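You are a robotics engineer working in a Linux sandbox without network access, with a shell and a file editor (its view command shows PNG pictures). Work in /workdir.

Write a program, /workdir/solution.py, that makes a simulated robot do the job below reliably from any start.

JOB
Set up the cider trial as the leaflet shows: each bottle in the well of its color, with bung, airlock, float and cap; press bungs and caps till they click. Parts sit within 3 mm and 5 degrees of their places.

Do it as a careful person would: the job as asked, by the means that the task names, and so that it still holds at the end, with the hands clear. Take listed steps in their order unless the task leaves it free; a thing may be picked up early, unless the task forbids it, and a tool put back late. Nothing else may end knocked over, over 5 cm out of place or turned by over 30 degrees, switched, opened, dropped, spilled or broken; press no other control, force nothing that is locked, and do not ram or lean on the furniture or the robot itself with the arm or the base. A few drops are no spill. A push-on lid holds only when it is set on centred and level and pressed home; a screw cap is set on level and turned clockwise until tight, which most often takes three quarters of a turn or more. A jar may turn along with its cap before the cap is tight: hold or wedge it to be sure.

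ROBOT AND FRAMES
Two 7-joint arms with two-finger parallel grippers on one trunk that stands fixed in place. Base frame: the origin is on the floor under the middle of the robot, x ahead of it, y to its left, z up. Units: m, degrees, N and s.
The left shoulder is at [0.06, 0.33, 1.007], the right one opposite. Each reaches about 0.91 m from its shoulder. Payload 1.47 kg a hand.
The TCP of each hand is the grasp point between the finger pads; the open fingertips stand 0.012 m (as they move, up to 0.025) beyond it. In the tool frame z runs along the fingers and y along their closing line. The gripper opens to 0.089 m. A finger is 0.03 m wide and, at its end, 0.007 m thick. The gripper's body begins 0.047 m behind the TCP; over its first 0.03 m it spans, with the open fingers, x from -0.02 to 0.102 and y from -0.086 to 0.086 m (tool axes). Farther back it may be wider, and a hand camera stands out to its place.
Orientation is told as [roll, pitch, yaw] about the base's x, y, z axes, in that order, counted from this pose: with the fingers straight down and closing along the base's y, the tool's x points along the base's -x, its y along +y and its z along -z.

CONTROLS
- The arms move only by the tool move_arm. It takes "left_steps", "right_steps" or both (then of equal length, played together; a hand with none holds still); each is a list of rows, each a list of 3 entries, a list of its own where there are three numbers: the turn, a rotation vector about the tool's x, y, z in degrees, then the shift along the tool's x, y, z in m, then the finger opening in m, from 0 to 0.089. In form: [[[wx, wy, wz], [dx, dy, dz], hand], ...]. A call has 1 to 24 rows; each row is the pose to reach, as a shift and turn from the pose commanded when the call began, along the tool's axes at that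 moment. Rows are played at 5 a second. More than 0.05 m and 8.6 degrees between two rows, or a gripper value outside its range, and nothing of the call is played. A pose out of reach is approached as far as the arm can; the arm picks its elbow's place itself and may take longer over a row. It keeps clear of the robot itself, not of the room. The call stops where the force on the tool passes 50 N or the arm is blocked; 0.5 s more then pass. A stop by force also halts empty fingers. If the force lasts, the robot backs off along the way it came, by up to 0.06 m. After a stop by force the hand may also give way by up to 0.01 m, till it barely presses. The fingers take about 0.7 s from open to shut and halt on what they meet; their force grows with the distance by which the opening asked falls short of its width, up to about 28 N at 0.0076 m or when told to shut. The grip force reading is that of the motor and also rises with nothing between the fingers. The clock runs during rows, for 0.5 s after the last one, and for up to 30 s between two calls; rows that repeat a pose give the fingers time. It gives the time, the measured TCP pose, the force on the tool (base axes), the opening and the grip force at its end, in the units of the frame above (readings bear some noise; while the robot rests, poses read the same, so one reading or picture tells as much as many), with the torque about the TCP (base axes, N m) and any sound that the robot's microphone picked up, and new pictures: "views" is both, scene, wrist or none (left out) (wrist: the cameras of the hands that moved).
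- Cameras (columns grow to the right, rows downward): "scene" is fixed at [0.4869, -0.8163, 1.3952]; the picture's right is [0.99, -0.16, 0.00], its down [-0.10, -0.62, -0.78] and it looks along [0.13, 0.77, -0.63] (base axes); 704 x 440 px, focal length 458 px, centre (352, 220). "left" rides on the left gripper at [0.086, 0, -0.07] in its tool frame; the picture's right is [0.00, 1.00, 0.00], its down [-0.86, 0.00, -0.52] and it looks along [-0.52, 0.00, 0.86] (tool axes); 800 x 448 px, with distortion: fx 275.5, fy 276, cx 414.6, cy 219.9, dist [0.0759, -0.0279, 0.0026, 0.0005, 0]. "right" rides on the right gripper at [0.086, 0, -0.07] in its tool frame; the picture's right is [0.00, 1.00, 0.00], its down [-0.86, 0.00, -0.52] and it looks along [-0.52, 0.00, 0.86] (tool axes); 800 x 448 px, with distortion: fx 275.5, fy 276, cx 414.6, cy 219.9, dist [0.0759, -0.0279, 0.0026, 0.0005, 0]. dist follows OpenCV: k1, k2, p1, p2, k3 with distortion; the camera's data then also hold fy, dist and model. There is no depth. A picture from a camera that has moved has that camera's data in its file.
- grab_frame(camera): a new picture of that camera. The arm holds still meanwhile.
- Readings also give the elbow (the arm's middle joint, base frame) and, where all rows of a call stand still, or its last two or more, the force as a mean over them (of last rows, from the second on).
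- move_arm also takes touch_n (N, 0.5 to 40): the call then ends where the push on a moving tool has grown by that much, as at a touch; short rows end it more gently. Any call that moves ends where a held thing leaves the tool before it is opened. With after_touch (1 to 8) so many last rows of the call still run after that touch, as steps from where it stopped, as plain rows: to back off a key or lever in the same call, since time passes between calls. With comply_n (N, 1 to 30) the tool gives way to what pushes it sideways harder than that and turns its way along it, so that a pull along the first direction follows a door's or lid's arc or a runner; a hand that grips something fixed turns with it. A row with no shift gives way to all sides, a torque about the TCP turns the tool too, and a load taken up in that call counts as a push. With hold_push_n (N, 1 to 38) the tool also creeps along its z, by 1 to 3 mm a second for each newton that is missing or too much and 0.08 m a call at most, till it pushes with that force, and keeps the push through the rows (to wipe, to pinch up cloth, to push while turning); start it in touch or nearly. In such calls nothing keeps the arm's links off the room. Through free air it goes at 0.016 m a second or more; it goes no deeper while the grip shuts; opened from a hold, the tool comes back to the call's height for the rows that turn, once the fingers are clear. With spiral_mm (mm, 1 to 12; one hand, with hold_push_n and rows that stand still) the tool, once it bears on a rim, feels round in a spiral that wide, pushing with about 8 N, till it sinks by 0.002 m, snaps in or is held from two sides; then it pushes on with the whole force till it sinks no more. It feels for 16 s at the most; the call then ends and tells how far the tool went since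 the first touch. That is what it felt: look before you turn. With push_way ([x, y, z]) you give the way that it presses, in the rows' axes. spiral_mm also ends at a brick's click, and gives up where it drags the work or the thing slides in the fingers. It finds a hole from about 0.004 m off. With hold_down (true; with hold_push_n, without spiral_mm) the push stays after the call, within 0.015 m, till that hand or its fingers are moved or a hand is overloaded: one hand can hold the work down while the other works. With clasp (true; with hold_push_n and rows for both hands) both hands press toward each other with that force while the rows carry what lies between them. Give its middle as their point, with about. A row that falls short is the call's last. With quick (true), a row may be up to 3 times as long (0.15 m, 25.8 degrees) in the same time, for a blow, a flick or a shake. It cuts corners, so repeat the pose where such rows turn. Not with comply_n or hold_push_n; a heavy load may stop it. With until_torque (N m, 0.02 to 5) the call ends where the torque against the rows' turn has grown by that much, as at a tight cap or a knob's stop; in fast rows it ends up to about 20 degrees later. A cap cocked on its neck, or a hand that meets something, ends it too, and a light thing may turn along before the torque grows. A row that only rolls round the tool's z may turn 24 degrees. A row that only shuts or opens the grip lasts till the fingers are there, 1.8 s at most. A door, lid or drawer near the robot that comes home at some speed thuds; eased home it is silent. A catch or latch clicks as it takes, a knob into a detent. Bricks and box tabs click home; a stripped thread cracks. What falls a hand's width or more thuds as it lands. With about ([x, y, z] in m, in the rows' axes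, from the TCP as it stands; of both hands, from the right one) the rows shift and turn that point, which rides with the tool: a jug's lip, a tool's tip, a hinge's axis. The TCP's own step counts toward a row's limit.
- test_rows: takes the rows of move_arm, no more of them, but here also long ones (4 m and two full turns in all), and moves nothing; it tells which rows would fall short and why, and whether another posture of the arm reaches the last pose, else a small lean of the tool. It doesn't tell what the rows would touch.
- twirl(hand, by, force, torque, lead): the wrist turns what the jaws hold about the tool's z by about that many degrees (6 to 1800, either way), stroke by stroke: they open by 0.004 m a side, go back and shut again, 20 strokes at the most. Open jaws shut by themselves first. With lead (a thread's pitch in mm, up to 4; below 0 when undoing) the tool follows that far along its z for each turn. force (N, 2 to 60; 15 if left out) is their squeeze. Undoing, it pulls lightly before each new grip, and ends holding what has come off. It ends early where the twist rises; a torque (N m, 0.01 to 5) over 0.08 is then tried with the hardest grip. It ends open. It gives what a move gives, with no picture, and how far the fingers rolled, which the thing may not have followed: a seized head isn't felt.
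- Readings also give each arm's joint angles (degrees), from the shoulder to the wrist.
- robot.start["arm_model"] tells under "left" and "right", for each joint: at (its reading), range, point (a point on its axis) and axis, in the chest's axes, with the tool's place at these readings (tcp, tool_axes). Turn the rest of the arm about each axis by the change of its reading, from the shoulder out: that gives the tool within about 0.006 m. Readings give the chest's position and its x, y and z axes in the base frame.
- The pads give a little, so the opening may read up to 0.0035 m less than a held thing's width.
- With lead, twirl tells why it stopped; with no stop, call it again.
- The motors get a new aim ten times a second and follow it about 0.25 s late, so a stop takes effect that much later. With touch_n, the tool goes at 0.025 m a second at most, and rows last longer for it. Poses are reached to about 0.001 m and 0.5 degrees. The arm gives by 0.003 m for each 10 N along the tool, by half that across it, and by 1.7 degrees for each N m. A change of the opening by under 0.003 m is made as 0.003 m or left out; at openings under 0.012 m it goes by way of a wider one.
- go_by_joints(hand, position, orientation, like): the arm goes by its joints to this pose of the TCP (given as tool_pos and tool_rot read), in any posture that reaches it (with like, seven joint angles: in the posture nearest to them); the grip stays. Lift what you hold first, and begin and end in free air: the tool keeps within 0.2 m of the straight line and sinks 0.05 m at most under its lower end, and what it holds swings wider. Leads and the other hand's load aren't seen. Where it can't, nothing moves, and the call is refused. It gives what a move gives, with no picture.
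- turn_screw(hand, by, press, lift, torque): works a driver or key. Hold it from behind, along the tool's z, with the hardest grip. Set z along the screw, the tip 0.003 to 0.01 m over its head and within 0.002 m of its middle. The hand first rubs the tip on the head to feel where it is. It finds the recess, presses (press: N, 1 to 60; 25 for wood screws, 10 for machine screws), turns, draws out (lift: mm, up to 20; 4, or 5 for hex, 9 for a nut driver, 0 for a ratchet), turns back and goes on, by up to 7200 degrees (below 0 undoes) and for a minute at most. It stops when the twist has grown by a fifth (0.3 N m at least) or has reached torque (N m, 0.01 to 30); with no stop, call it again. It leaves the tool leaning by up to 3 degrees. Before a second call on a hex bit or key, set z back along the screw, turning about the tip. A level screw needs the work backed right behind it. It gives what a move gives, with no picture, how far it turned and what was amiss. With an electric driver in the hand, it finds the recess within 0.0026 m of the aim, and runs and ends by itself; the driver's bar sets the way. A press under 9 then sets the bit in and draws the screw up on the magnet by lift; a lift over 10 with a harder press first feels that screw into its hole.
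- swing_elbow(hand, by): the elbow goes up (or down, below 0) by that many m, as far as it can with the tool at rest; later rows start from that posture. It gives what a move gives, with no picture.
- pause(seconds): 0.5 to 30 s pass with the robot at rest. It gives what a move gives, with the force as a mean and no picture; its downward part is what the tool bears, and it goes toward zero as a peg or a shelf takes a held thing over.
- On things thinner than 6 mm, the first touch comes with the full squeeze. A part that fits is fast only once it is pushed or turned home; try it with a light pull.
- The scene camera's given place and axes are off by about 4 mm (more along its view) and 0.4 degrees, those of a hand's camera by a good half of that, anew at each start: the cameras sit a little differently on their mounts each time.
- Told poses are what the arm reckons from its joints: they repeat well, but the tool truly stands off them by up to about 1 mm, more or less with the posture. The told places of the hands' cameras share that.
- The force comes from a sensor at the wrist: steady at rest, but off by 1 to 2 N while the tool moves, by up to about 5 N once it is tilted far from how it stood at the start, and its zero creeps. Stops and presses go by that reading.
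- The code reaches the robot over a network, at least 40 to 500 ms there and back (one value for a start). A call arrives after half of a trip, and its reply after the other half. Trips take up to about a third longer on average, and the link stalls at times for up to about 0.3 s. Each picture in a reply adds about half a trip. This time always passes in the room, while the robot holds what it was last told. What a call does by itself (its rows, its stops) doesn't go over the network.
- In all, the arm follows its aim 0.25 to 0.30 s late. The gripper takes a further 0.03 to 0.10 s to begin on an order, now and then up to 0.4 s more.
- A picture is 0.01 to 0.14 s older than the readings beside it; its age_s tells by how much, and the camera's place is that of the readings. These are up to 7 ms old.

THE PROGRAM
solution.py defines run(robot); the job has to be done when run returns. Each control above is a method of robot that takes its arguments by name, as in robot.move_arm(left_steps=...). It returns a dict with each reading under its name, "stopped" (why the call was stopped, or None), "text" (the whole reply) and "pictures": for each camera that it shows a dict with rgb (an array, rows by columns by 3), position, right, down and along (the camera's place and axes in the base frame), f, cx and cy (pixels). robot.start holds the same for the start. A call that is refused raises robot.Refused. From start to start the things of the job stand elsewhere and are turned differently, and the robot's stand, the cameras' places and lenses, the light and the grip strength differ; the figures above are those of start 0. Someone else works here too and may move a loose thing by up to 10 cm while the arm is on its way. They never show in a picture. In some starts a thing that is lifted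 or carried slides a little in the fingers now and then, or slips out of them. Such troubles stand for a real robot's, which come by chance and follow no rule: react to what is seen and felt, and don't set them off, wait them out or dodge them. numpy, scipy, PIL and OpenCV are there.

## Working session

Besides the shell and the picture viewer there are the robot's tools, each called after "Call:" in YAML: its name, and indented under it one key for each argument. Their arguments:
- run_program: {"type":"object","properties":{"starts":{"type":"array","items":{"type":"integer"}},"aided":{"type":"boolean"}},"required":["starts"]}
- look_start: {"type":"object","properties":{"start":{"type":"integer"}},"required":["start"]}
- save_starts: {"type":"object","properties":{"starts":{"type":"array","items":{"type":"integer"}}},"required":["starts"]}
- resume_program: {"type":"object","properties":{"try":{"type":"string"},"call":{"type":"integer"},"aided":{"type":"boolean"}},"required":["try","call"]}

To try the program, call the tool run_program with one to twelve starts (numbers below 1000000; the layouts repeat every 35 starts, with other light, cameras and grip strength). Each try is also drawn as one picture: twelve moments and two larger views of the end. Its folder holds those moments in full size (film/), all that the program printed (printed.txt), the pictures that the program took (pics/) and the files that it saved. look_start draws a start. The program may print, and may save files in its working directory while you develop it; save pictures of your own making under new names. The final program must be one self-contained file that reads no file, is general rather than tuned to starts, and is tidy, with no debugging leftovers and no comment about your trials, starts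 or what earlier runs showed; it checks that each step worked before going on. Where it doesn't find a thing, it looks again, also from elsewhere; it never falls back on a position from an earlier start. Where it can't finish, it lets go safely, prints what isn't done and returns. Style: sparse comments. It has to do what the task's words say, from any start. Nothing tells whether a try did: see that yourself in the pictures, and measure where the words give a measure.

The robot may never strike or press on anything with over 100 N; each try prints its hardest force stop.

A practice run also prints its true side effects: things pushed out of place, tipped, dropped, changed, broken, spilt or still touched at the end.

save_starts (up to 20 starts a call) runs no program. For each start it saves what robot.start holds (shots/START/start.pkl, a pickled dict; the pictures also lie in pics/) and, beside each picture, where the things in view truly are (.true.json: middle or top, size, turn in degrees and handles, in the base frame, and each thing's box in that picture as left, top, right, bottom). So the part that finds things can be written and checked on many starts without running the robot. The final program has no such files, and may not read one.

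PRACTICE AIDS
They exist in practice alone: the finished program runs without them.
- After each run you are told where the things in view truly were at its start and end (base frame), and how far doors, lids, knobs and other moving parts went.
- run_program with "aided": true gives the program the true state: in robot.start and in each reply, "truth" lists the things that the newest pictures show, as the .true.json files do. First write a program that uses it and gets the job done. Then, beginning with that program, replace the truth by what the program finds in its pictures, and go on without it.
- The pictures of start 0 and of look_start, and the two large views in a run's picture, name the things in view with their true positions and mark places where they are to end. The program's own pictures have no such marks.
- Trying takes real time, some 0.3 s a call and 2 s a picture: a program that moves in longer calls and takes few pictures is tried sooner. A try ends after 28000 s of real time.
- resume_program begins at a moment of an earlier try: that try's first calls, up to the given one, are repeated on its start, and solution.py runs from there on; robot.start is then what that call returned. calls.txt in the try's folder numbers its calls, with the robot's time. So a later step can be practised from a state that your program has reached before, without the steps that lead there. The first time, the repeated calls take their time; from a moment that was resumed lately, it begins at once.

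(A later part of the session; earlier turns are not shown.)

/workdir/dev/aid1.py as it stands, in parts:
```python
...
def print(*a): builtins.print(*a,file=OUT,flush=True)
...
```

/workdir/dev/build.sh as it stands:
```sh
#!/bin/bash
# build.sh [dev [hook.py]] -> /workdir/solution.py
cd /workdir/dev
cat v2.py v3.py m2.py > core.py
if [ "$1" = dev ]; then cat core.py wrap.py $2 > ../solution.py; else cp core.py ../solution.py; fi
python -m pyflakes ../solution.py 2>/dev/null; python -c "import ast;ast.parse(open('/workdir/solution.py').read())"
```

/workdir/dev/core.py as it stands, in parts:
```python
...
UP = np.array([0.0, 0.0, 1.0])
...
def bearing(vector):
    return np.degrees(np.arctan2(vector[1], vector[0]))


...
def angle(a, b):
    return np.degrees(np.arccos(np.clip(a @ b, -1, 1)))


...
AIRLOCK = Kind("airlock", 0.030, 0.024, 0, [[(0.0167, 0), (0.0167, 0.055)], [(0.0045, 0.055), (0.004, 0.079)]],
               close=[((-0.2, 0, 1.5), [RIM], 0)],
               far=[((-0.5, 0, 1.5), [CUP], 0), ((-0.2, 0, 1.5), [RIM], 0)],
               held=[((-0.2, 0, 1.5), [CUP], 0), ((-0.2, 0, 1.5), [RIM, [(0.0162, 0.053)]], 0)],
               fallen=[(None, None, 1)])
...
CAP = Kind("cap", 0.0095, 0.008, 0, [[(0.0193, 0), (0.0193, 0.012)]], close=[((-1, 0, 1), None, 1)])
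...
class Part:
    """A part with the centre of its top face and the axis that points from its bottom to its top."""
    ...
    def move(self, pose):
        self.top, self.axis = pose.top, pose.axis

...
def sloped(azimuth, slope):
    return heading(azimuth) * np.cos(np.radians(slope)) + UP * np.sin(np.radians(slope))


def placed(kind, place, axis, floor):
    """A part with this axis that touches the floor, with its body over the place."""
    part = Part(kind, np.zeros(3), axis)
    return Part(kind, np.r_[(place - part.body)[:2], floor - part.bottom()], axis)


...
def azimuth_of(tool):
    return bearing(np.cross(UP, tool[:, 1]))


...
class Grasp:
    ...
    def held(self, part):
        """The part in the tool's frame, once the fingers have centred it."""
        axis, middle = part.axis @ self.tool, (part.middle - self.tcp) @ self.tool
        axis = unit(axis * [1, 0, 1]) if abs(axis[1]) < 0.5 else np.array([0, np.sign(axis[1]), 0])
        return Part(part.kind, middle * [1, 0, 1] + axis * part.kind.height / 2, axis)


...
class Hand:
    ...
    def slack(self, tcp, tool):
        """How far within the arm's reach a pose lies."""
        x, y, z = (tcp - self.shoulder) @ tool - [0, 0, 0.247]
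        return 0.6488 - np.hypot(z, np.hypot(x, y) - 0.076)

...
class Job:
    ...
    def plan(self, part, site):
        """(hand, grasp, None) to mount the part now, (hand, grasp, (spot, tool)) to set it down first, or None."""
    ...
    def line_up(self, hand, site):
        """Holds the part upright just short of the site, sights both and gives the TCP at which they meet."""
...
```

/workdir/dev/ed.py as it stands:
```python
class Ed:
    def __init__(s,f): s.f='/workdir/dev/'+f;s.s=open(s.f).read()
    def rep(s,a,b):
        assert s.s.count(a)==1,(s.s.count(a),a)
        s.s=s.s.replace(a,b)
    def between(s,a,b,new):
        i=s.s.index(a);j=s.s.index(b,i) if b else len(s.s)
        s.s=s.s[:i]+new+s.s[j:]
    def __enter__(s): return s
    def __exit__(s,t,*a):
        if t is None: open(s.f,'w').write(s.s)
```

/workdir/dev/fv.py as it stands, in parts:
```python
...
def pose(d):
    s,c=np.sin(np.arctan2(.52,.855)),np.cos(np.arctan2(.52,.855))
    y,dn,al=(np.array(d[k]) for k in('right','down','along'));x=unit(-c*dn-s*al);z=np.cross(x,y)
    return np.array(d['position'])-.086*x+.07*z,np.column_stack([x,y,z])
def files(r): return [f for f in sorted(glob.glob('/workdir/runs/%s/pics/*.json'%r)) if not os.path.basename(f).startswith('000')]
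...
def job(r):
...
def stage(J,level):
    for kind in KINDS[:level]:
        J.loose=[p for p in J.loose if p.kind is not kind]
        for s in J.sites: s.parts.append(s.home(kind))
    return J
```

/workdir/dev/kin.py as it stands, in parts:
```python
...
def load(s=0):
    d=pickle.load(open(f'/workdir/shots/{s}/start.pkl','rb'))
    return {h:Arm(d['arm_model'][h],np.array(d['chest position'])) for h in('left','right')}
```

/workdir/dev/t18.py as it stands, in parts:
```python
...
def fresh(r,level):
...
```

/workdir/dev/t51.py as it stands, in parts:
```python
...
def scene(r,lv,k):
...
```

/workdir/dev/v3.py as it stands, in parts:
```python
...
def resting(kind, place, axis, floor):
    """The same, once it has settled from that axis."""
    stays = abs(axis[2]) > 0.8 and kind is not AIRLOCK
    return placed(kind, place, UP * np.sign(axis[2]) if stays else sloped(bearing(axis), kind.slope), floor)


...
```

```bash
cd /workdir/dev; cp v3.py v3_042.py; cat > t62.py <<'E'
from t51 import *
import core
TH=float(sys.argv[2])
def mk(th):
    def resting(kind, place, axis, floor):
        stays = abs(axis[2]) > (0.8 if kind is CAP else th) and kind is not AIRLOCK
        return placed(kind, place, UP * np.sign(axis[2]) if stays else sloped(bearing(axis), kind.slope), floor)
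    return resting
core.resting=mk(TH);real=mk(.9)
def trial(a):
    J,part,site,mode=scene(*a);kind=part.kind;p=Part(kind,part.top,part.axis);t0=time.time();log=[]
    for n in range(6):
        pl=J.plan(part,site)
        if not pl: return kind.name,mode,'nohand%d'%n,time.time()-t0,a,p.middle,p.axis,log
        h,gr,stop=pl
        log.append('%s%d'%(h.name[0],gr.tilt))
        if not stop: return kind.name,mode,n,time.time()-t0,a,p.middle,p.axis,log
        ax=stop[1]@gr.held(part).axis;part.move(real(kind,stop[0],ax,stop[0][2]));log.append('%s%.0f'%(stop[0][:2].round(2),angle(ax,UP)))
    return kind.name,mode,'loop',time.time()-t0,a,p.middle,p.axis,log
if __name__=='__main__':
    RR=['/workdir/runs/'+os.path.basename(f)[4:-4] for f in sorted(glob.glob('/tmp/job_*.pkl'))]
    for r in RR: fresh(r,0)
    jobs=[(RR[k%len(RR)],lv,k) for lv in(1,3) for k in range(int(sys.argv[1]))]
    with Pool(2) as P: out=P.map(trial,jobs,1)
    C=collections.defaultdict(collections.Counter)
    for o in out: C[o[0],str(o[1])][o[2]]+=1
    for k,c in sorted(C.items()): print(k,dict(c))
    print('max time',max(o[3] for o in out));bad=[o for o in out if isinstance(o[2],str)];print(len(bad),'of',len(out))
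    for o in bad[:8]: print(*o[:3],o[4][2],*o[5:7],*o[7])
E
nproc; time python3 t62.py 60 0.8; time python3 t62.py 60 0.92
```

```text
2
('bung', 'I') {1: 8}
('bung', 'Ih') {1: 4}
('bung', 'L') {1: 13, 0: 2, 'nohand0': 1}
('bung', 'Lh') {1: 16}
('bung', 'U') {1: 1, 0: 9}
('bung', 'Uh') {0: 6}
('float', 'I') {'loop': 1, 2: 7}
('float', 'Ih') {2: 11, 1: 1, 3: 1}
('float', 'L') {1: 9, 2: 6, 'loop': 1, 0: 1}
('float', 'Lh') {2: 14, 1: 7, 3: 1}
max time 19.597191333770752
3 of 120
bung L nohand0 49 [0.736 0.105 0.756] [-0.826  0.374  0.423]
float I loop 12 [ 0.717 -0.332  0.769] [-0. -0. -1.] r60 [ 0.66 -0.34]90 r30 [ 0.66 -0.34]30 r30 [ 0.66 -0.34]30 r30 [ 0.66 -0.34]30 r30 [ 0.66 -0.34]30 r30 [ 0.66 -0.34]30
float L loop 14 [ 0.752 -0.196  0.754] [0.94 0.34 0.  ] r30 [ 0.62 -0.17]90 r0 [ 0.62 -0.17]30 r30 [ 0.62 -0.17]90 r0 [ 0.62 -0.17]30 r30 [ 0.62 -0.17]90 r0 [ 0.62 -0.17]30
('bung', 'I') {1: 8}
('bung', 'Ih') {1: 4}
('bung', 'L') {1: 13, 0: 2, 'nohand0': 1}
('bung', 'Lh') {1: 16}
('bung', 'U') {1: 1, 0: 9}
('bung', 'Uh') {0: 6}
('float', 'I') {1: 1, 2: 7}
('float', 'Ih') {2: 11, 1: 2}
('float', 'L') {1: 12, 2: 4, 0: 1}
('float', 'Lh') {1: 10, 2: 12}
max time 9.831054210662842
1 of 120
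bung L nohand0 49 [0.736 0.105 0.756] [-0.826  0.374  0.423]
real	3m4.242s
user	5m59.253s
sys	0m2.178s

real	2m59.364s
user	5m51.356s
sys	0m2.245s
```

```bash
cd /workdir/dev; python3 - <<'E'
from ed import Ed
with Ed('v3.py') as e:
    e.rep('stays = abs(axis[2]) > 0.8 and kind is not AIRLOCK','stays = abs(axis[2]) > (0.8 if kind is CAP else 0.92) and kind is not AIRLOCK')
E
./build.sh; cp ../solution.py final_044.py; diff final_042.py final_044.py; awk 'length>120' final_044.py | wc -l
```

```text
579c579
<     stays = abs(axis[2]) > 0.8 and kind is not AIRLOCK
---
>     stays = abs(axis[2]) > (0.8 if kind is CAP else 0.92) and kind is not AIRLOCK
794c794
<     def reaches(self, tcp, tool, rise=0.0):
---
>     def reaches(self, tcp, tool, rise=0.0, slack=SLACK):
796c796
<                 and min(self.slack(tcp, tool), self.slack(tcp + rise * UP, tool)) > SLACK)
---
>                 and min(self.slack(tcp, tool), self.slack(tcp + rise * UP, tool)) > slack)
1208c1208
<     def delivery(self, hand, held, site, ground):
---
>     def delivery(self, hand, held, site, ground, slack=SLACK):
1210c1210
<         kind = held.kind
---
>         kind, points = held.kind, hand_points(held.kind.width + SPARE)
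1215c1215
<             if hand.reaches(tcp, tool, 0.05) and overlap(ground, hand_points(kind.width + SPARE), tcp, tool) < 0:
---
>             if hand.reaches(tcp, tool, 0.05, slack) and overlap(ground, points, tcp, tool) < 0:
1411c1411
<             azimuth = self.delivery(hand, hand.load, site, self.ground(0.003, site.parts))
---
>             azimuth = self.delivery(hand, hand.load, site, self.ground(0.003, site.parts), 0.7 * SLACK)
1554c1554,1555
<                 unit(part.colour + 1e-9) @ unit(other.colour) for part, other in zip(order, sites)))[0]
---
>                 part.colour @ unit(other.colour) / (np.linalg.norm(part.colour) + 1e-9)
>                 for part, other in zip(order, sites)))[0]
0
```

Call:
run_program:
  starts: [333,334,335,336,337,338,339,340,341,342,343,344]

```text
start 333: the program ran to its end; ended at 949 s after 401 calls; force stops 0; side effects: none; picture: runs/044_start333/film.png
truly, at the start (base frame, m): soapstone block middle [0.71, -0.053, 0.757], turned -85.0 degrees; red label bottle middle [0.678, 0.34, 0.815], turned -101.0 degrees; airlock middle [0.595, -0.28, 0.789], turned -90.0 degrees; airlock float middle [0.595, -0.345, 0.769], turned -90.0 degrees; yellow label bottle middle [0.766, 0.322, 0.815], turned -101.0 degrees; airlock middle [0.685, -0.28, 0.789], turned -90.0 degrees; airlock float middle [0.685, -0.345, 0.769], turned -90.0 degrees; green label bottle middle [0.59, 0.358, 0.815], turned -101.0 degrees; airlock middle [0.775, -0.28, 0.789], turned -90.0 degrees; airlock float middle [0.775, -0.345, 0.769], turned -90.0 degrees; rubber bung middle [0.571, 0.265, 0.762], turned -101.0 degrees; dust cap middle [0.595, -0.411, 0.754], turned -90.0 degrees; rubber bung middle [0.659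, 0.247, 0.762], turned -101.0 degrees; dust cap middle [0.685, -0.411, 0.754], turned -90.0 degrees; rubber bung middle [0.747, 0.229, 0.762], turned -101.0 degrees; dust cap middle [0.775, -0.411, 0.754], turned -90.0 degrees
truly, at the end (base frame, m): soapstone block middle [0.71, -0.053, 0.757], turned -85.0 degrees; red label bottle middle [0.703, 0.031, 0.816], turned -127.0 degrees; airlock middle [0.703, 0.032, 0.911], turned -66.0 degrees; airlock float middle [0.703, 0.032, 0.92], turned -59.0 degrees; yellow label bottle middle [0.711, -0.053, 0.816], turned -135.0 degrees; airlock middle [0.71, -0.052, 0.912], turned -72.0 degrees; airlock float middle [0.711, -0.051, 0.92], turned -57.0 degrees; green label bottle middle [0.718, -0.138, 0.816], turned -144.0 degrees; airlock middle [0.718, -0.138, 0.911], turned -78.0 degrees; airlock float middle [0.719, -0.137, 0.92], turned -76.0 degrees; rubber bung middle [0.718, -0.138, 0.882], turned -135.0 degrees; dust cap middle [0.703, 0.032, 0.949], turned -51.0 degrees; rubber bung middle [0.71, -0.053, 0.882], turned -124.0 degrees; dust cap middle [0.71, -0.051, 0.949], turned -55.0 degrees; rubber bung middle [0.703, 0.031, 0.882], turned -117.0 degrees; dust cap middle [0.718, -0.138, 0.949], turned -66.0 degrees

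start 334: the program ran to its end; ended at 833 s after 406 calls; force stops 0; side effects: none; picture: runs/044_start334/film.png
truly, at the start (base frame, m): soapstone block middle [0.655, -0.048, 0.757], turned -108.0 degrees; red label bottle middle [0.702, 0.334, 0.815], turned -98.0 degrees; airlock middle [0.595, -0.28, 0.789], turned -90.0 degrees; airlock float middle [0.595, -0.345, 0.769], turned -90.0 degrees; yellow label bottle middle [0.791, 0.321, 0.815], turned -98.0 degrees; airlock middle [0.685, -0.28, 0.789], turned -90.0 degrees; airlock float middle [0.685, -0.345, 0.769], turned -90.0 degrees; green label bottle middle [0.613, 0.348, 0.815], turned -98.0 degrees; airlock middle [0.775, -0.28, 0.789], turned -90.0 degrees; airlock float middle [0.775, -0.345, 0.769], turned -90.0 degrees; rubber bung middle [0.599, 0.254, 0.762], turned -98.0 degrees; dust cap middle [0.595, -0.411, 0.754], turned -90.0 degrees; rubber bung middle [0.688, 0.24, 0.762], turned -98.0 degrees; dust cap middle [0.685, -0.411, 0.754], turned -90.0 degrees; rubber bung middle [0.777, 0.227, 0.762], turned -98.0 degrees; dust cap middle [0.775, -0.411, 0.754], turned -90.0 degrees
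truly, at the end (base frame, m): soapstone block middle [0.655, -0.048, 0.757], turned -108.0 degrees; red label bottle middle [0.682, 0.033, 0.816], turned -125.0 degrees; airlock middle [0.682, 0.033, 0.911], turned -65.0 degrees; airlock float middle [0.683, 0.032, 0.92], turned -62.0 degrees; yellow label bottle middle [0.656, -0.048, 0.816], turned -131.0 degrees; airlock middle [0.656, -0.047, 0.912], turned -71.0 degrees; airlock float middle [0.656, -0.046, 0.92], turned -65.0 degrees; green label bottle middle [0.629, -0.129, 0.816], turned -146.0 degrees; airlock middle [0.629, -0.129, 0.911], turned -75.0 degrees; airlock float middle [0.629, -0.13, 0.92], turned -70.0 degrees; rubber bung middle [0.629, -0.129, 0.882], turned -129.0 degrees; dust cap middle [0.682, 0.033, 0.949], turned -48.0 degrees; rubber bung middle [0.656, -0.048, 0.882], turned -130.0 degrees; dust cap middle [0.656, -0.047, 0.949], turned -57.0 degrees; rubber bung middle [0.682, 0.033, 0.882], turned -116.0 degrees; dust cap middle [0.629, -0.129, 0.949], turned -63.0 degrees

start 335: the program ran to its end; ended at 804 s after 401 calls; force stops 0; side effects: none; picture: runs/044_start335/film.png
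truly, at the start (base frame, m): soapstone block middle [0.689, -0.021, 0.757], turned -119.0 degrees; red label bottle middle [0.698, 0.335, 0.815], turned -90.0 degrees; airlock middle [0.595, -0.28, 0.789], turned -90.0 degrees; airlock float middle [0.595, -0.345, 0.769], turned -90.0 degrees; yellow label bottle middle [0.788, 0.335, 0.815], turned -90.0 degrees; airlock middle [0.685, -0.28, 0.789], turned -90.0 degrees; airlock float middle [0.685, -0.345, 0.769], turned -90.0 degrees; green label bottle middle [0.608, 0.335, 0.815], turned -90.0 degrees; airlock middle [0.775, -0.28, 0.789], turned -90.0 degrees; airlock float middle [0.775, -0.345, 0.769], turned -90.0 degrees; rubber bung middle [0.608, 0.24, 0.762], turned -90.0 degrees; dust cap middle [0.595, -0.411, 0.754], turned -90.0 degrees; rubber bung middle [0.698, 0.24, 0.762], turned -90.0 degrees; dust cap middle [0.685, -0.411, 0.754], turned -90.0 degrees; rubber bung middle [0.788, 0.24, 0.762], turned -90.0 degrees; dust cap middle [0.775, -0.411, 0.754], turned -90.0 degrees
truly, at the end (base frame, m): soapstone block middle [0.689, -0.021, 0.757], turned -119.0 degrees; red label bottle middle [0.729, 0.054, 0.816], turned -113.0 degrees; airlock middle [0.729, 0.054, 0.911], turned -65.0 degrees; airlock float middle [0.73, 0.053, 0.92], turned -62.0 degrees; yellow label bottle middle [0.689, -0.021, 0.816], turned -119.0 degrees; airlock middle [0.689, -0.021, 0.911], turned -69.0 degrees; airlock float middle [0.69, -0.022, 0.92], turned -63.0 degrees; green label bottle middle [0.648, -0.095, 0.816], turned -127.0 degrees; airlock middle [0.649, -0.095, 0.911], turned -72.0 degrees; airlock float middle [0.65, -0.095, 0.92], turned -66.0 degrees; rubber bung middle [0.648, -0.095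, 0.882], turned -114.0 degrees; dust cap middle [0.729, 0.054, 0.949], turned -48.0 degrees; rubber bung middle [0.689, -0.021, 0.882], turned -110.0 degrees; dust cap middle [0.689, -0.021, 0.949], turned -56.0 degrees; rubber bung middle [0.729, 0.054, 0.882], turned -104.0 degrees; dust cap middle [0.649, -0.095, 0.949], turned -58.0 degrees

start 336: the program ran to its end; ended at 811 s after 411 calls; force stops 0; side effects: none; picture: runs/044_start336/film.png
truly, at the start (base frame, m): soapstone block middle [0.693, 0.006, 0.757], turned -91.0 degrees; red label bottle middle [0.682, 0.37, 0.815], turned -91.0 degrees; airlock middle [0.59, -0.3, 0.789], turned -89.0 degrees; airlock float middle [0.591, -0.365, 0.769], turned -89.0 degrees; yellow label bottle middle [0.772, 0.37, 0.815], turned -91.0 degrees; airlock middle [0.68, -0.298, 0.789], turned -89.0 degrees; airlock float middle [0.681, -0.363, 0.769], turned -89.0 degrees; green label bottle middle [0.592, 0.371, 0.815], turned -91.0 degrees; airlock middle [0.77, -0.297, 0.789], turned -89.0 degrees; airlock float middle [0.771, -0.362, 0.769], turned -89.0 degrees; rubber bung middle [0.591, 0.276, 0.762], turned -91.0 degrees; dust cap middle [0.592, -0.431, 0.754], turned -89.0 degrees; rubber bung middle [0.681, 0.275, 0.762], turned -91.0 degrees; dust cap middle [0.682, -0.429, 0.754], turned -89.0 degrees; rubber bung middle [0.771, 0.275, 0.762], turned -91.0 degrees; dust cap middle [0.772, -0.428, 0.754], turned -89.0 degrees
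truly, at the end (base frame, m): soapstone block middle [0.693, 0.006, 0.757], turned -91.0 degrees; red label bottle middle [0.696, 0.092, 0.816], turned -115.0 degrees; airlock middle [0.696, 0.092, 0.911], turned -58.0 degrees; airlock float middle [0.697, 0.091, 0.92], turned -45.0 degrees; yellow label bottle middle [0.693, 0.007, 0.816], turned -121.0 degrees; airlock middle [0.693, 0.007, 0.911], turned -62.0 degrees; airlock float middle [0.694, 0.005, 0.92], turned -57.0 degrees; green label bottle middle [0.692, -0.079, 0.816], turned -129.0 degrees; airlock middle [0.692, -0.079, 0.911], turned -71.0 degrees; airlock float middle [0.691, -0.079, 0.92], turned -56.0 degrees; rubber bung middle [0.692, -0.079, 0.882], turned -118.0 degrees; dust cap middle [0.696, 0.092, 0.949], turned -44.0 degrees; rubber bung middle [0.693, 0.007, 0.882], turned -111.0 degrees; dust cap middle [0.693, 0.007, 0.949], turned -51.0 degrees; rubber bung middle [0.696, 0.092, 0.882], turned -106.0 degrees; dust cap middle [0.692, -0.079, 0.949], turned -59.0 degrees

start 337: the program ran to its end; ended at 820 s after 434 calls; force stops 0; side effects: none; picture: runs/044_start337/film.png
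truly, at the start (base frame, m): soapstone block middle [0.815, -0.072, 0.757], turned -79.0 degrees; red label bottle middle [0.705, 0.337, 0.815], turned -100.0 degrees; airlock middle [0.589, -0.281, 0.789], turned -90.0 degrees; airlock float middle [0.589, -0.346, 0.769], turned -90.0 degrees; yellow label bottle middle [0.793, 0.322, 0.815], turned -100.0 degrees; airlock middle [0.679, -0.282, 0.789], turned -90.0 degrees; airlock float middle [0.679, -0.347, 0.769], turned -90.0 degrees; green label bottle middle [0.616, 0.352, 0.815], turned -100.0 degrees; airlock middle [0.769, -0.282, 0.789], turned -90.0 degrees; airlock float middle [0.769, -0.347, 0.769], turned -90.0 degrees; rubber bung middle [0.6, 0.259, 0.762], turned -100.0 degrees; dust cap middle [0.588, -0.412, 0.754], turned -90.0 degrees; rubber bung middle [0.689, 0.244, 0.762], turned -100.0 degrees; dust cap middle [0.678, -0.413, 0.754], turned -90.0 degrees; rubber bung middle [0.778, 0.228, 0.762], turned -100.0 degrees; dust cap middle [0.768, -0.413, 0.754], turned -90.0 degrees
truly, at the end (base frame, m): soapstone block middle [0.815, -0.072, 0.757], turned -79.0 degrees; red label bottle middle [0.799, 0.012, 0.816], turned -124.0 degrees; airlock middle [0.799, 0.012, 0.911], turned -71.0 degrees; airlock float middle [0.799, 0.011, 0.92], turned -63.0 degrees; yellow label bottle middle [0.815, -0.071, 0.816], turned -127.0 degrees; airlock middle [0.815, -0.071, 0.911], turned -76.0 degrees; airlock float middle [0.816, -0.071, 0.92], turned -74.0 degrees; green label bottle middle [0.832, -0.155, 0.816], turned -149.0 degrees; airlock middle [0.833, -0.155, 0.911], turned -81.0 degrees; airlock float middle [0.832, -0.155, 0.92], turned -75.0 degrees; rubber bung middle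 [0.832, -0.155, 0.882], turned -135.0 degrees; dust cap middle [0.799, 0.012, 0.949], turned -56.0 degrees; rubber bung middle [0.815, -0.071, 0.882], turned -120.0 degrees; dust cap middle [0.815, -0.071, 0.949], turned -61.0 degrees; rubber bung middle [0.799, 0.012, 0.882], turned -115.0 degrees; dust cap middle [0.833, -0.155, 0.949], turned -70.0 degrees

start 338: the program ran to its end; ended at 904 s after 429 calls; force stops 0; side effects: none; picture: runs/044_start338/film.png
truly, at the start (base frame, m): soapstone block middle [0.77, 0.003, 0.757], turned -67.0 degrees; red label bottle middle [0.688, 0.362, 0.815], turned -95.0 degrees; airlock middle [0.592, -0.28, 0.789], turned -90.0 degrees; airlock float middle [0.592, -0.345, 0.769], turned -90.0 degrees; yellow label bottle middle [0.777, 0.354, 0.815], turned -95.0 degrees; airlock middle [0.682, -0.281, 0.789], turned -90.0 degrees; airlock float middle [0.682, -0.346, 0.769], turned -90.0 degrees; green label bottle middle [0.598, 0.369, 0.815], turned -95.0 degrees; airlock middle [0.772, -0.281, 0.789], turned -90.0 degrees; airlock float middle [0.772, -0.346, 0.769], turned -90.0 degrees; rubber bung middle [0.59, 0.274, 0.762], turned -95.0 degrees; dust cap middle [0.592, -0.411, 0.754], turned -90.0 degrees; rubber bung middle [0.68, 0.267, 0.762], turned -95.0 degrees; dust cap middle [0.682, -0.412, 0.754], turned -90.0 degrees; rubber bung middle [0.77, 0.26, 0.762], turned -95.0 degrees; dust cap middle [0.772, -0.412, 0.754], turned -90.0 degrees
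truly, at the end (base frame, m): soapstone block middle [0.771, 0.003, 0.757], turned -67.0 degrees; red label bottle middle [0.737, 0.081, 0.816], turned -118.0 degrees; airlock middle [0.737, 0.081, 0.911], turned -64.0 degrees; airlock float middle [0.737, 0.082, 0.92], turned -57.0 degrees; yellow label bottle middle [0.771, 0.003, 0.816], turned -122.0 degrees; airlock middle [0.771, 0.003, 0.912], turned -71.0 degrees; airlock float middle [0.771, 0.004, 0.92], turned -64.0 degrees; green label bottle middle [0.803, -0.075, 0.816], turned -128.0 degrees; airlock middle [0.804, -0.075, 0.911], turned -76.0 degrees; airlock float middle [0.804, -0.075, 0.92], turned -69.0 degrees; rubber bung middle [0.803, -0.075, 0.882], turned -117.0 degrees; dust cap middle [0.737, 0.081, 0.949], turned -45.0 degrees; rubber bung middle [0.771, 0.003, 0.882], turned -113.0 degrees; dust cap middle [0.771, 0.003, 0.949], turned -57.0 degrees; rubber bung middle [0.737, 0.081, 0.882], turned -109.0 degrees; dust cap middle [0.804, -0.075, 0.949], turned -49.0 degrees
The cap: it slipped out of the fingers.

start 339: the program ran to its end; ended at 865 s after 418 calls; force stops 0; side effects: none; picture: runs/044_start339/film.png
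truly, at the start (base frame, m): soapstone block middle [0.697, 0.02, 0.757], turned -67.0 degrees; red label bottle middle [0.68, 0.362, 0.815], turned -95.0 degrees; airlock middle [0.587, -0.319, 0.789], turned -87.0 degrees; airlock float middle [0.59, -0.384, 0.769], turned -87.0 degrees; yellow label bottle middle [0.77, 0.354, 0.815], turned -95.0 degrees; airlock middle [0.677, -0.315, 0.789], turned -87.0 degrees; airlock float middle [0.68, -0.38, 0.769], turned -87.0 degrees; green label bottle middle [0.59, 0.369, 0.815], turned -95.0 degrees; airlock middle [0.767, -0.311, 0.789], turned -87.0 degrees; airlock float middle [0.77, -0.376, 0.769], turned -87.0 degrees; rubber bung middle [0.582, 0.274, 0.762], turned -95.0 degrees; dust cap middle [0.593, -0.45, 0.754], turned -87.0 degrees; rubber bung middle [0.672, 0.267, 0.762], turned -95.0 degrees; dust cap middle [0.683, -0.446, 0.754], turned -87.0 degrees; rubber bung middle [0.762, 0.26, 0.762], turned -95.0 degrees; dust cap middle [0.773, -0.442, 0.754], turned -87.0 degrees
truly, at the end (base frame, m): soapstone block middle [0.697, 0.02, 0.757], turned -67.0 degrees; red label bottle middle [0.664, 0.098, 0.816], turned -119.0 degrees; airlock middle [0.664, 0.097, 0.911], turned -53.0 degrees; airlock float middle [0.665, 0.096, 0.92], turned -44.0 degrees; yellow label bottle middle [0.697, 0.019, 0.816], turned -122.0 degrees; airlock middle [0.696, 0.02, 0.912], turned -61.0 degrees; airlock float middle [0.696, 0.021, 0.92], turned -51.0 degrees; green label bottle middle [0.73, -0.058, 0.816], turned -129.0 degrees; airlock middle [0.73, -0.058, 0.911], turned -67.0 degrees; airlock float middle [0.73, -0.058, 0.92], turned -58.0 degrees; rubber bung middle [0.73, -0.058, 0.882],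 turned -119.0 degrees; dust cap middle [0.664, 0.097, 0.949], turned -39.0 degrees; rubber bung middle [0.697, 0.019, 0.882], turned -114.0 degrees; dust cap middle [0.696, 0.02, 0.949], turned -48.0 degrees; rubber bung middle [0.664, 0.098, 0.882], turned -110.0 degrees; dust cap middle [0.73, -0.058, 0.949], turned -56.0 degrees

start 340: the program ran to its end; ended at 941 s after 435 calls; force stops 0; side effects: none; picture: runs/044_start340/film.png
truly, at the start (base frame, m): soapstone block middle [0.693, -0.017, 0.757], turned -62.0 degrees; red label bottle middle [0.69, 0.335, 0.815], turned -93.0 degrees; airlock middle [0.595, -0.28, 0.789], turned -90.0 degrees; airlock float middle [0.595, -0.345, 0.769], turned -90.0 degrees; yellow label bottle middle [0.78, 0.33, 0.815], turned -93.0 degrees; airlock middle [0.685, -0.28, 0.789], turned -90.0 degrees; airlock float middle [0.685, -0.345, 0.769], turned -90.0 degrees; green label bottle middle [0.6, 0.34, 0.815], turned -93.0 degrees; airlock middle [0.775, -0.28, 0.789], turned -90.0 degrees; airlock float middle [0.775, -0.345, 0.769], turned -90.0 degrees; rubber bung middle [0.595, 0.245, 0.762], turned -93.0 degrees; dust cap middle [0.595, -0.411, 0.754], turned -90.0 degrees; rubber bung middle [0.684, 0.24, 0.762], turned -93.0 degrees; dust cap middle [0.685, -0.411, 0.754], turned -90.0 degrees; rubber bung middle [0.774, 0.235, 0.762], turned -93.0 degrees; dust cap middle [0.775, -0.411, 0.754], turned -90.0 degrees
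truly, at the end (base frame, m): soapstone block middle [0.693, -0.017, 0.757], turned -62.0 degrees; red label bottle middle [0.653, 0.058, 0.816], turned -118.0 degrees; airlock middle [0.653, 0.057, 0.911], turned -63.0 degrees; airlock float middle [0.654, 0.056, 0.92], turned -60.0 degrees; yellow label bottle middle [0.693, -0.018, 0.816], turned -123.0 degrees; airlock middle [0.693, -0.018, 0.911], turned -68.0 degrees; airlock float middle [0.693, -0.017, 0.92], turned -63.0 degrees; green label bottle middle [0.734, -0.093, 0.816], turned -126.0 degrees; airlock middle [0.733, -0.092, 0.911], turned -75.0 degrees; airlock float middle [0.732, -0.093, 0.92], turned -69.0 degrees; rubber bung middle [0.734, -0.093, 0.882], turned -116.0 degrees; dust cap middle [0.653, 0.057, 0.949], turned -46.0 degrees; rubber bung middle [0.693, -0.018, 0.882], turned -114.0 degrees; dust cap middle [0.693, -0.018, 0.949], turned -56.0 degrees; rubber bung middle [0.653, 0.058, 0.882], turned -110.0 degrees; dust cap middle [0.733, -0.092, 0.949], turned -64.0 degrees
The cap: it is not where it was.

start 341: the program ran to its end; ended at 921 s after 410 calls; force stops 0; side effects: none; picture: runs/044_start341/film.png
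truly, at the start (base frame, m): soapstone block middle [0.748, -0.023, 0.757], turned -92.0 degrees; red label bottle middle [0.674, 0.34, 0.815], turned -82.0 degrees; airlock middle [0.595, -0.28, 0.789], turned -90.0 degrees; airlock float middle [0.595, -0.345, 0.769], turned -90.0 degrees; yellow label bottle middle [0.763, 0.352, 0.815], turned -82.0 degrees; airlock middle [0.685, -0.28, 0.789], turned -90.0 degrees; airlock float middle [0.685, -0.345, 0.769], turned -90.0 degrees; green label bottle middle [0.585, 0.328, 0.815], turned -82.0 degrees; airlock middle [0.775, -0.28, 0.789], turned -90.0 degrees; airlock float middle [0.775, -0.345, 0.769], turned -90.0 degrees; rubber bung middle [0.598, 0.234, 0.762], turned -82.0 degrees; dust cap middle [0.595, -0.411, 0.754], turned -90.0 degrees; rubber bung middle [0.687, 0.246, 0.762], turned -82.0 degrees; dust cap middle [0.685, -0.411, 0.754], turned -90.0 degrees; rubber bung middle [0.776, 0.258, 0.762], turned -82.0 degrees; dust cap middle [0.775, -0.411, 0.754], turned -90.0 degrees
truly, at the end (base frame, m): soapstone block middle [0.748, -0.023, 0.757], turned -92.0 degrees; red label bottle middle [0.75, 0.062, 0.816], turned -103.0 degrees; airlock middle [0.75, 0.062, 0.911], turned -66.0 degrees; airlock float middle [0.75, 0.061, 0.92], turned -58.0 degrees; yellow label bottle middle [0.748, -0.023, 0.816], turned -113.0 degrees; airlock middle [0.748, -0.023, 0.912], turned -71.0 degrees; airlock float middle [0.749, -0.022, 0.92], turned -58.0 degrees; green label bottle middle [0.745, -0.108, 0.816], turned -115.0 degrees; airlock middle [0.745, -0.108, 0.911], turned -77.0 degrees; airlock float middle [0.746, -0.109, 0.92], turned -70.0 degrees; rubber bung middle [0.745, -0.108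, 0.882], turned -107.0 degrees; dust cap middle [0.75, 0.062, 0.949], turned -51.0 degrees; rubber bung middle [0.748, -0.023, 0.882], turned -103.0 degrees; dust cap middle [0.748, -0.023, 0.949], turned -59.0 degrees; rubber bung middle [0.75, 0.062, 0.882], turned -97.0 degrees; dust cap middle [0.745, -0.108, 0.949], turned -65.0 degrees

start 342: the program ran to its end; ended at 1019 s after 432 calls; force stops 0; side effects: none; picture: runs/044_start342/film.png
truly, at the start (base frame, m): soapstone block middle [0.787, -0.015, 0.757], turned -95.0 degrees; red label bottle middle [0.697, 0.349, 0.815], turned -100.0 degrees; airlock middle [0.585, -0.304, 0.789], turned -88.0 degrees; airlock float middle [0.587, -0.369, 0.769], turned -88.0 degrees; yellow label bottle middle [0.786, 0.333, 0.815], turned -100.0 degrees; airlock middle [0.675, -0.301, 0.789], turned -88.0 degrees; airlock float middle [0.677, -0.366, 0.769], turned -88.0 degrees; green label bottle middle [0.609, 0.365, 0.815], turned -100.0 degrees; airlock middle [0.765, -0.298, 0.789], turned -88.0 degrees; airlock float middle [0.767, -0.363, 0.769], turned -88.0 degrees; rubber bung middle [0.592, 0.272, 0.762], turned -100.0 degrees; dust cap middle [0.59, -0.435, 0.754], turned -88.0 degrees; rubber bung middle [0.68, 0.256, 0.762], turned -100.0 degrees; dust cap middle [0.679, -0.432, 0.754], turned -88.0 degrees; rubber bung middle [0.769, 0.24, 0.762], turned -100.0 degrees; dust cap middle [0.769, -0.429, 0.754], turned -88.0 degrees
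truly, at the end (base frame, m): soapstone block middle [0.787, -0.015, 0.757], turned -95.0 degrees; red label bottle middle [0.796, 0.07, 0.816], turned -122.0 degrees; airlock middle [0.796, 0.071, 0.911], turned -62.0 degrees; airlock float middle [0.796, 0.07, 0.92], turned -49.0 degrees; yellow label bottle middle [0.787, -0.015, 0.816], turned -124.0 degrees; airlock middle [0.786, -0.015, 0.912], turned -68.0 degrees; airlock float middle [0.786, -0.014, 0.92], turned -60.0 degrees; green label bottle middle [0.779, -0.099, 0.816], turned -135.0 degrees; airlock middle [0.779, -0.099, 0.911], turned -72.0 degrees; airlock float middle [0.779, -0.099, 0.92], turned -64.0 degrees; rubber bung middle [0.779, -0.099, 0.882], turned -126.0 degrees; dust cap middle [0.796, 0.071, 0.949], turned -19.0 degrees; rubber bung middle [0.787, -0.015, 0.882], turned -118.0 degrees; dust cap middle [0.786, -0.014, 0.949], turned -48.0 degrees; rubber bung middle [0.796, 0.07, 0.882], turned -113.0 degrees; dust cap middle [0.779, -0.099, 0.949], turned -60.0 degrees
The cap: the arm did not get through.

start 343: the program ran to its end; ended at 784 s after 414 calls; force stops 0; side effects: none; picture: runs/044_start343/film.png
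truly, at the start (base frame, m): soapstone block middle [0.684, -0.078, 0.757], turned -107.0 degrees; red label bottle middle [0.68, 0.333, 0.815], turned -85.0 degrees; airlock middle [0.595, -0.28, 0.789], turned -90.0 degrees; airlock float middle [0.595, -0.345, 0.769], turned -90.0 degrees; yellow label bottle middle [0.769, 0.342, 0.815], turned -85.0 degrees; airlock middle [0.685, -0.28, 0.789], turned -90.0 degrees; airlock float middle [0.685, -0.345, 0.769], turned -90.0 degrees; green label bottle middle [0.59, 0.325, 0.815], turned -85.0 degrees; airlock middle [0.775, -0.28, 0.789], turned -90.0 degrees; airlock float middle [0.775, -0.345, 0.769], turned -90.0 degrees; rubber bung middle [0.599, 0.23, 0.762], turned -85.0 degrees; dust cap middle [0.595, -0.411, 0.754], turned -90.0 degrees; rubber bung middle [0.689, 0.239, 0.762], turned -85.0 degrees; dust cap middle [0.685, -0.411, 0.754], turned -90.0 degrees; rubber bung middle [0.778, 0.247, 0.762], turned -85.0 degrees; dust cap middle [0.775, -0.411, 0.754], turned -90.0 degrees
truly, at the end (base frame, m): soapstone block middle [0.684, -0.078, 0.757], turned -107.0 degrees; red label bottle middle [0.71, 0.003, 0.816], turned -112.0 degrees; airlock middle [0.71, 0.003, 0.911], turned -69.0 degrees; airlock float middle [0.71, 0.002, 0.92], turned -63.0 degrees; yellow label bottle middle [0.685, -0.079, 0.816], turned -118.0 degrees; airlock middle [0.685, -0.078, 0.912], turned -74.0 degrees; airlock float middle [0.686, -0.078, 0.92], turned -67.0 degrees; green label bottle middle [0.659, -0.16, 0.816], turned -123.0 degrees; airlock middle [0.659, -0.16, 0.911], turned -78.0 degrees; airlock float middle [0.658, -0.16, 0.92], turned -70.0 degrees; rubber bung middle [0.659, -0.16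, 0.882], turned -114.0 degrees; dust cap middle [0.71, 0.003, 0.949], turned -54.0 degrees; rubber bung middle [0.685, -0.079, 0.882], turned -108.0 degrees; dust cap middle [0.685, -0.078, 0.949], turned -59.0 degrees; rubber bung middle [0.71, 0.003, 0.882], turned -104.0 degrees; dust cap middle [0.659, -0.16, 0.949], turned -66.0 degrees

start 344: the program ran to its end; ended at 751 s after 416 calls; force stops 0; side effects: none; picture: runs/044_start344/film.png
truly, at the start (base frame, m): soapstone block middle [0.73, -0.072, 0.757], turned -101.0 degrees; red label bottle middle [0.7, 0.355, 0.815], turned -94.0 degrees; airlock middle [0.597, -0.284, 0.789], turned -97.0 degrees; airlock float middle [0.59, -0.349, 0.769], turned -97.0 degrees; yellow label bottle middle [0.79, 0.349, 0.815], turned -94.0 degrees; airlock middle [0.687, -0.295, 0.789], turned -97.0 degrees; airlock float middle [0.679, -0.359, 0.769], turned -97.0 degrees; green label bottle middle [0.61, 0.362, 0.815], turned -94.0 degrees; airlock middle [0.776, -0.305, 0.789], turned -97.0 degrees; airlock float middle [0.769, -0.37, 0.769], turned -97.0 degrees; rubber bung middle [0.603, 0.267, 0.762], turned -94.0 degrees; dust cap middle [0.582, -0.414, 0.754], turned -97.0 degrees; rubber bung middle [0.693, 0.261, 0.762], turned -94.0 degrees; dust cap middle [0.671, -0.425, 0.754], turned -97.0 degrees; rubber bung middle [0.783, 0.254, 0.762], turned -94.0 degrees; dust cap middle [0.761, -0.436, 0.754], turned -97.0 degrees
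truly, at the end (base frame, m): soapstone block middle [0.73, -0.072, 0.757], turned -101.0 degrees; red label bottle middle [0.747, 0.012, 0.816], turned -122.0 degrees; airlock middle [0.746, 0.012, 0.911], turned -75.0 degrees; airlock float middle [0.745, 0.011, 0.92], turned -64.0 degrees; yellow label bottle middle [0.731, -0.073, 0.816], turned -126.0 degrees; airlock middle [0.731, -0.072, 0.911], turned -81.0 degrees; airlock float middle [0.732, -0.074, 0.92], turned -74.0 degrees; green label bottle middle [0.714, -0.156, 0.816], turned -135.0 degrees; airlock middle [0.714, -0.156, 0.911], turned -84.0 degrees; airlock float middle [0.714, -0.156, 0.92], turned -80.0 degrees; rubber bung middle [0.714, -0.156, 0.882], turned -124.0 degrees; dust cap middle [0.746, 0.012, 0.949], turned -61.0 degrees; rubber bung middle [0.731, -0.073, 0.882], turned -118.0 degrees; dust cap middle [0.731, -0.072, 0.949], turned -68.0 degrees; rubber bung middle [0.747, 0.012, 0.882], turned -113.0 degrees; dust cap middle [0.714, -0.156, 0.949], turned -73.0 degrees
```

View /workdir/runs/044_start342/film.png

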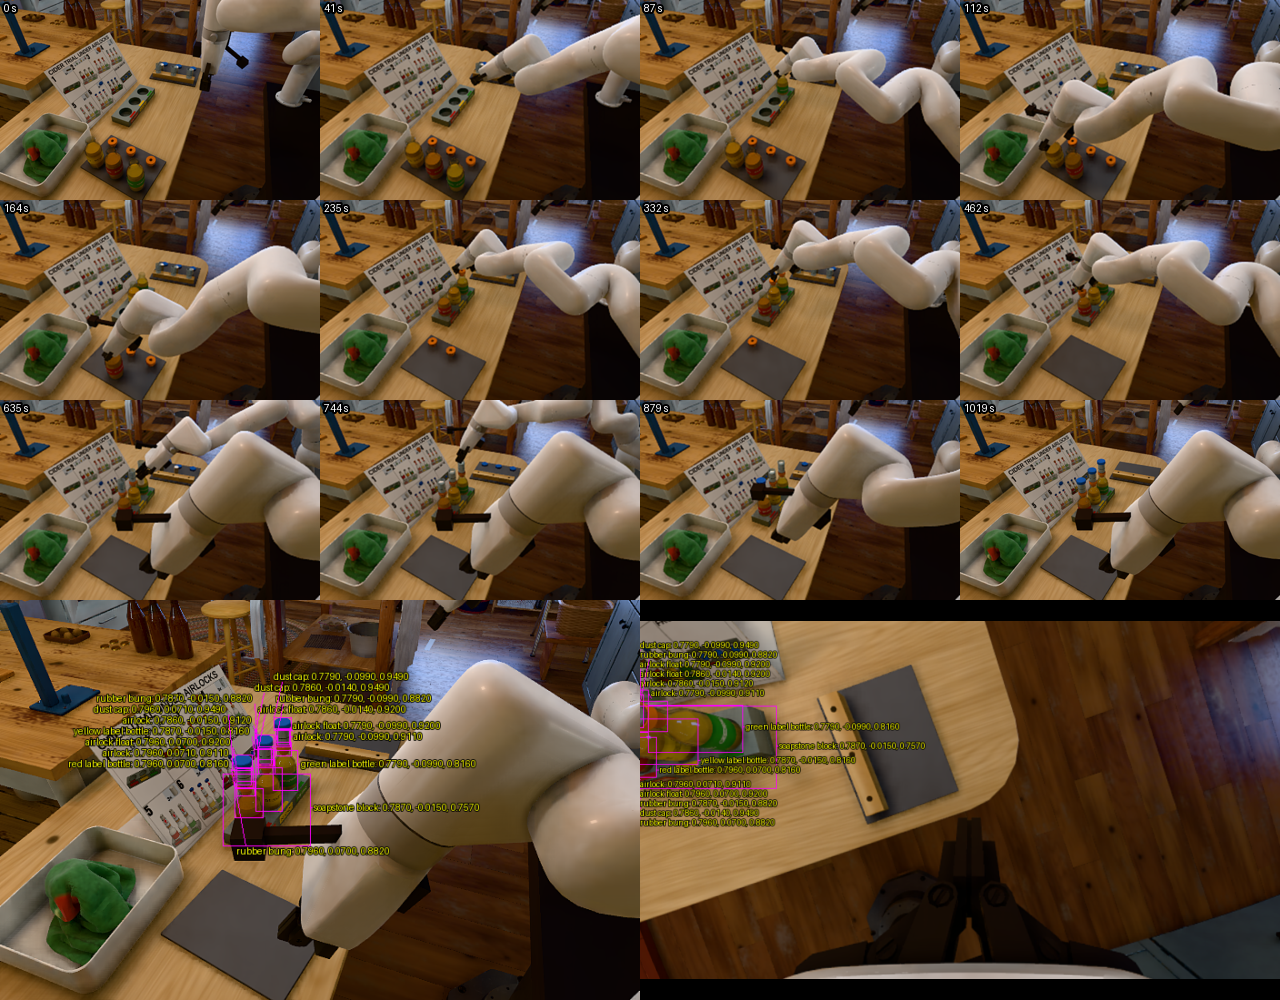

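```bash
cd /workdir; cd dev; python3 - <<'E'
from fv import *
for f in files('044_start342')[-26:]:
    d=json.load(open(f));tcp,t=pose(d);print(os.path.basename(f)[:5],tcp.round(3),'az %.0f tilt %.0f'%(azimuth_of(t),np.degrees(np.arctan2(t[2,0],-t[2,2]))))
E
```

```text
350_r [ 0.766 -0.364  0.831] az -3 tilt 30
352_r [ 0.766 -0.364  0.807] az -2 tilt 30
356_r [ 0.723 -0.116  1.031] az 18 tilt 30
363_r [ 0.749 -0.132  0.988] az 16 tilt 30
365_r [ 0.733 -0.088  0.989] az 20 tilt 30
369_r [ 0.55  -0.428  0.826] az -11 tilt 30
371_r [ 0.583 -0.434  0.801] az -11 tilt 45
373_r [ 0.583 -0.434  0.78 ] az -11 tilt 45
390_l [0.633 0.099 0.819] az -22 tilt 30
392_l [0.667 0.084 0.788] az -22 tilt 30
394_l [0.668 0.085 0.77 ] az -22 tilt 30
398_l [0.742 0.091 1.001] az -20 tilt 31
404_l [0.75  0.062 1.001] az -21 tilt 30
406_l [0.766 0.105 1.001] az -18 tilt 30
424_r [ 0.641 -0.425  0.826] az -10 tilt 30
426_r [ 0.678 -0.432  0.801] az -9 tilt 30
428_r [ 0.679 -0.433  0.78 ] az -9 tilt 30
433_r [ 0.736 -0.036  1.001] az 23 tilt 30
441_r [ 0.76  -0.052  1.002] az 22 tilt 30
443_r [ 0.74  -0.009  1.002] az 25 tilt 30
455_r [ 0.729 -0.423  0.827] az -8 tilt 30
457_r [ 0.769 -0.43   0.8  ] az -8 tilt 30
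459_r [ 0.769 -0.43   0.78 ] az -8 tilt 30
463_r [ 0.725 -0.116  1.003] az 18 tilt 30
470_r [ 0.749 -0.134  1.001] az 16 tilt 30
472_r [ 0.734 -0.089  1.003] az 19 tilt 30
```

```bash
cd /workdir/dev; awk '$1>=328 && $1<=352' ../runs/044_start342/calls.txt | tr '\n' ';'; cat > t63.py <<'E'
from fv import *
r='044_start342';J=stage(job(r),4);J.active=h=J.hands[1]
site=max(J.sites,key=lambda s:s.mouth[1]);part=min([p for p in J.loose if p.kind is CAP],key=lambda p:p.top[0])
_,g,stop=J.plan(part,site);print(g.azimuth,g.tilt,stop)
h.tcp,h.tool,h.load,h.width=g.tcp,g.tool,g.held(part),.039;J.loose.remove(part)
def glide(poses,speed,*a,**k):
    for tcp,t in poses[::6]+poses[-1:]: print(tcp.round(3),'az %.0f tilt %.0f slack %.3f'%(azimuth_of(t),np.degrees(np.arctan2(t[2,0],-t[2,2])),h.slack(tcp,t)))
    raise SystemExit
h.glide=glide
J.line_up(h,site)
E
python3 t63.py; python3 - <<'E'
import glob,os
print([os.path.basename(f)[:5] for f in sorted(glob.glob('/workdir/runs/044_start342/pics/*.png'))].index('373_r'))
E
grep -n grab ../runs/044_start342/calls.txt | tail -24 | head -9
```

```text
328 781.4 s move_arm;329 782.7 s move_arm;330 787.5 s move_arm;331 790.8 s move_arm;332 792.9 s move_arm;333 794.8 s move_arm;334 800.8 s move_arm;335 805.5 s move_arm;336 807.1 s move_arm;337 812.2 s go_by_joints;338 818.8 s move_arm;339 821.2 s move_arm;340 821.7 s grab_frame;341 824.0 s move_arm;342 824.5 s grab_frame;343 827.0 s move_arm;344 827.5 s grab_frame;345 829.7 s move_arm;346 834.4 s move_arm;347 834.9 s grab_frame;348 839.4 s move_arm;349 842.6 s move_arm;350 844.4 s move_arm;351 846.4 s move_arm;352 848.4 s move_arm;stock True
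-11.233821767384148 45 None
[ 0.582 -0.434  0.795] az -11 tilt 45 slack 0.331
[ 0.593 -0.402  0.795] az -9 tilt 45 slack 0.326
[ 0.609 -0.353  0.814] az -4 tilt 45 slack 0.319
[ 0.625 -0.305  0.821] az -0 tilt 45 slack 0.305
[ 0.641 -0.257  0.821] az 4 tilt 45 slack 0.285
[ 0.657 -0.208  0.821] az 8 tilt 45 slack 0.262
[ 0.673 -0.16   0.821] az 12 tilt 45 slack 0.235
[ 0.689 -0.112  0.821] az 16 tilt 45 slack 0.206
[ 0.705 -0.064  0.88 ] az 20 tilt 45 slack 0.179
[ 0.721 -0.015  0.969] az 24 tilt 45 slack 0.138
[0.738 0.033 0.987] az 28 tilt 45 slack 0.099
[0.74  0.041 1.002] az 29 tilt 45 slack 0.090
83
308:308 731.8 s grab_frame
314:314 746.1 s grab_frame
316:316 748.9 s grab_frame
320:320 758.9 s grab_frame
322:322 761.8 s grab_frame
324:324 764.8 s grab_frame
340:340 821.7 s grab_frame
342:342 824.5 s grab_frame
344:344 827.5 s grab_frame
```

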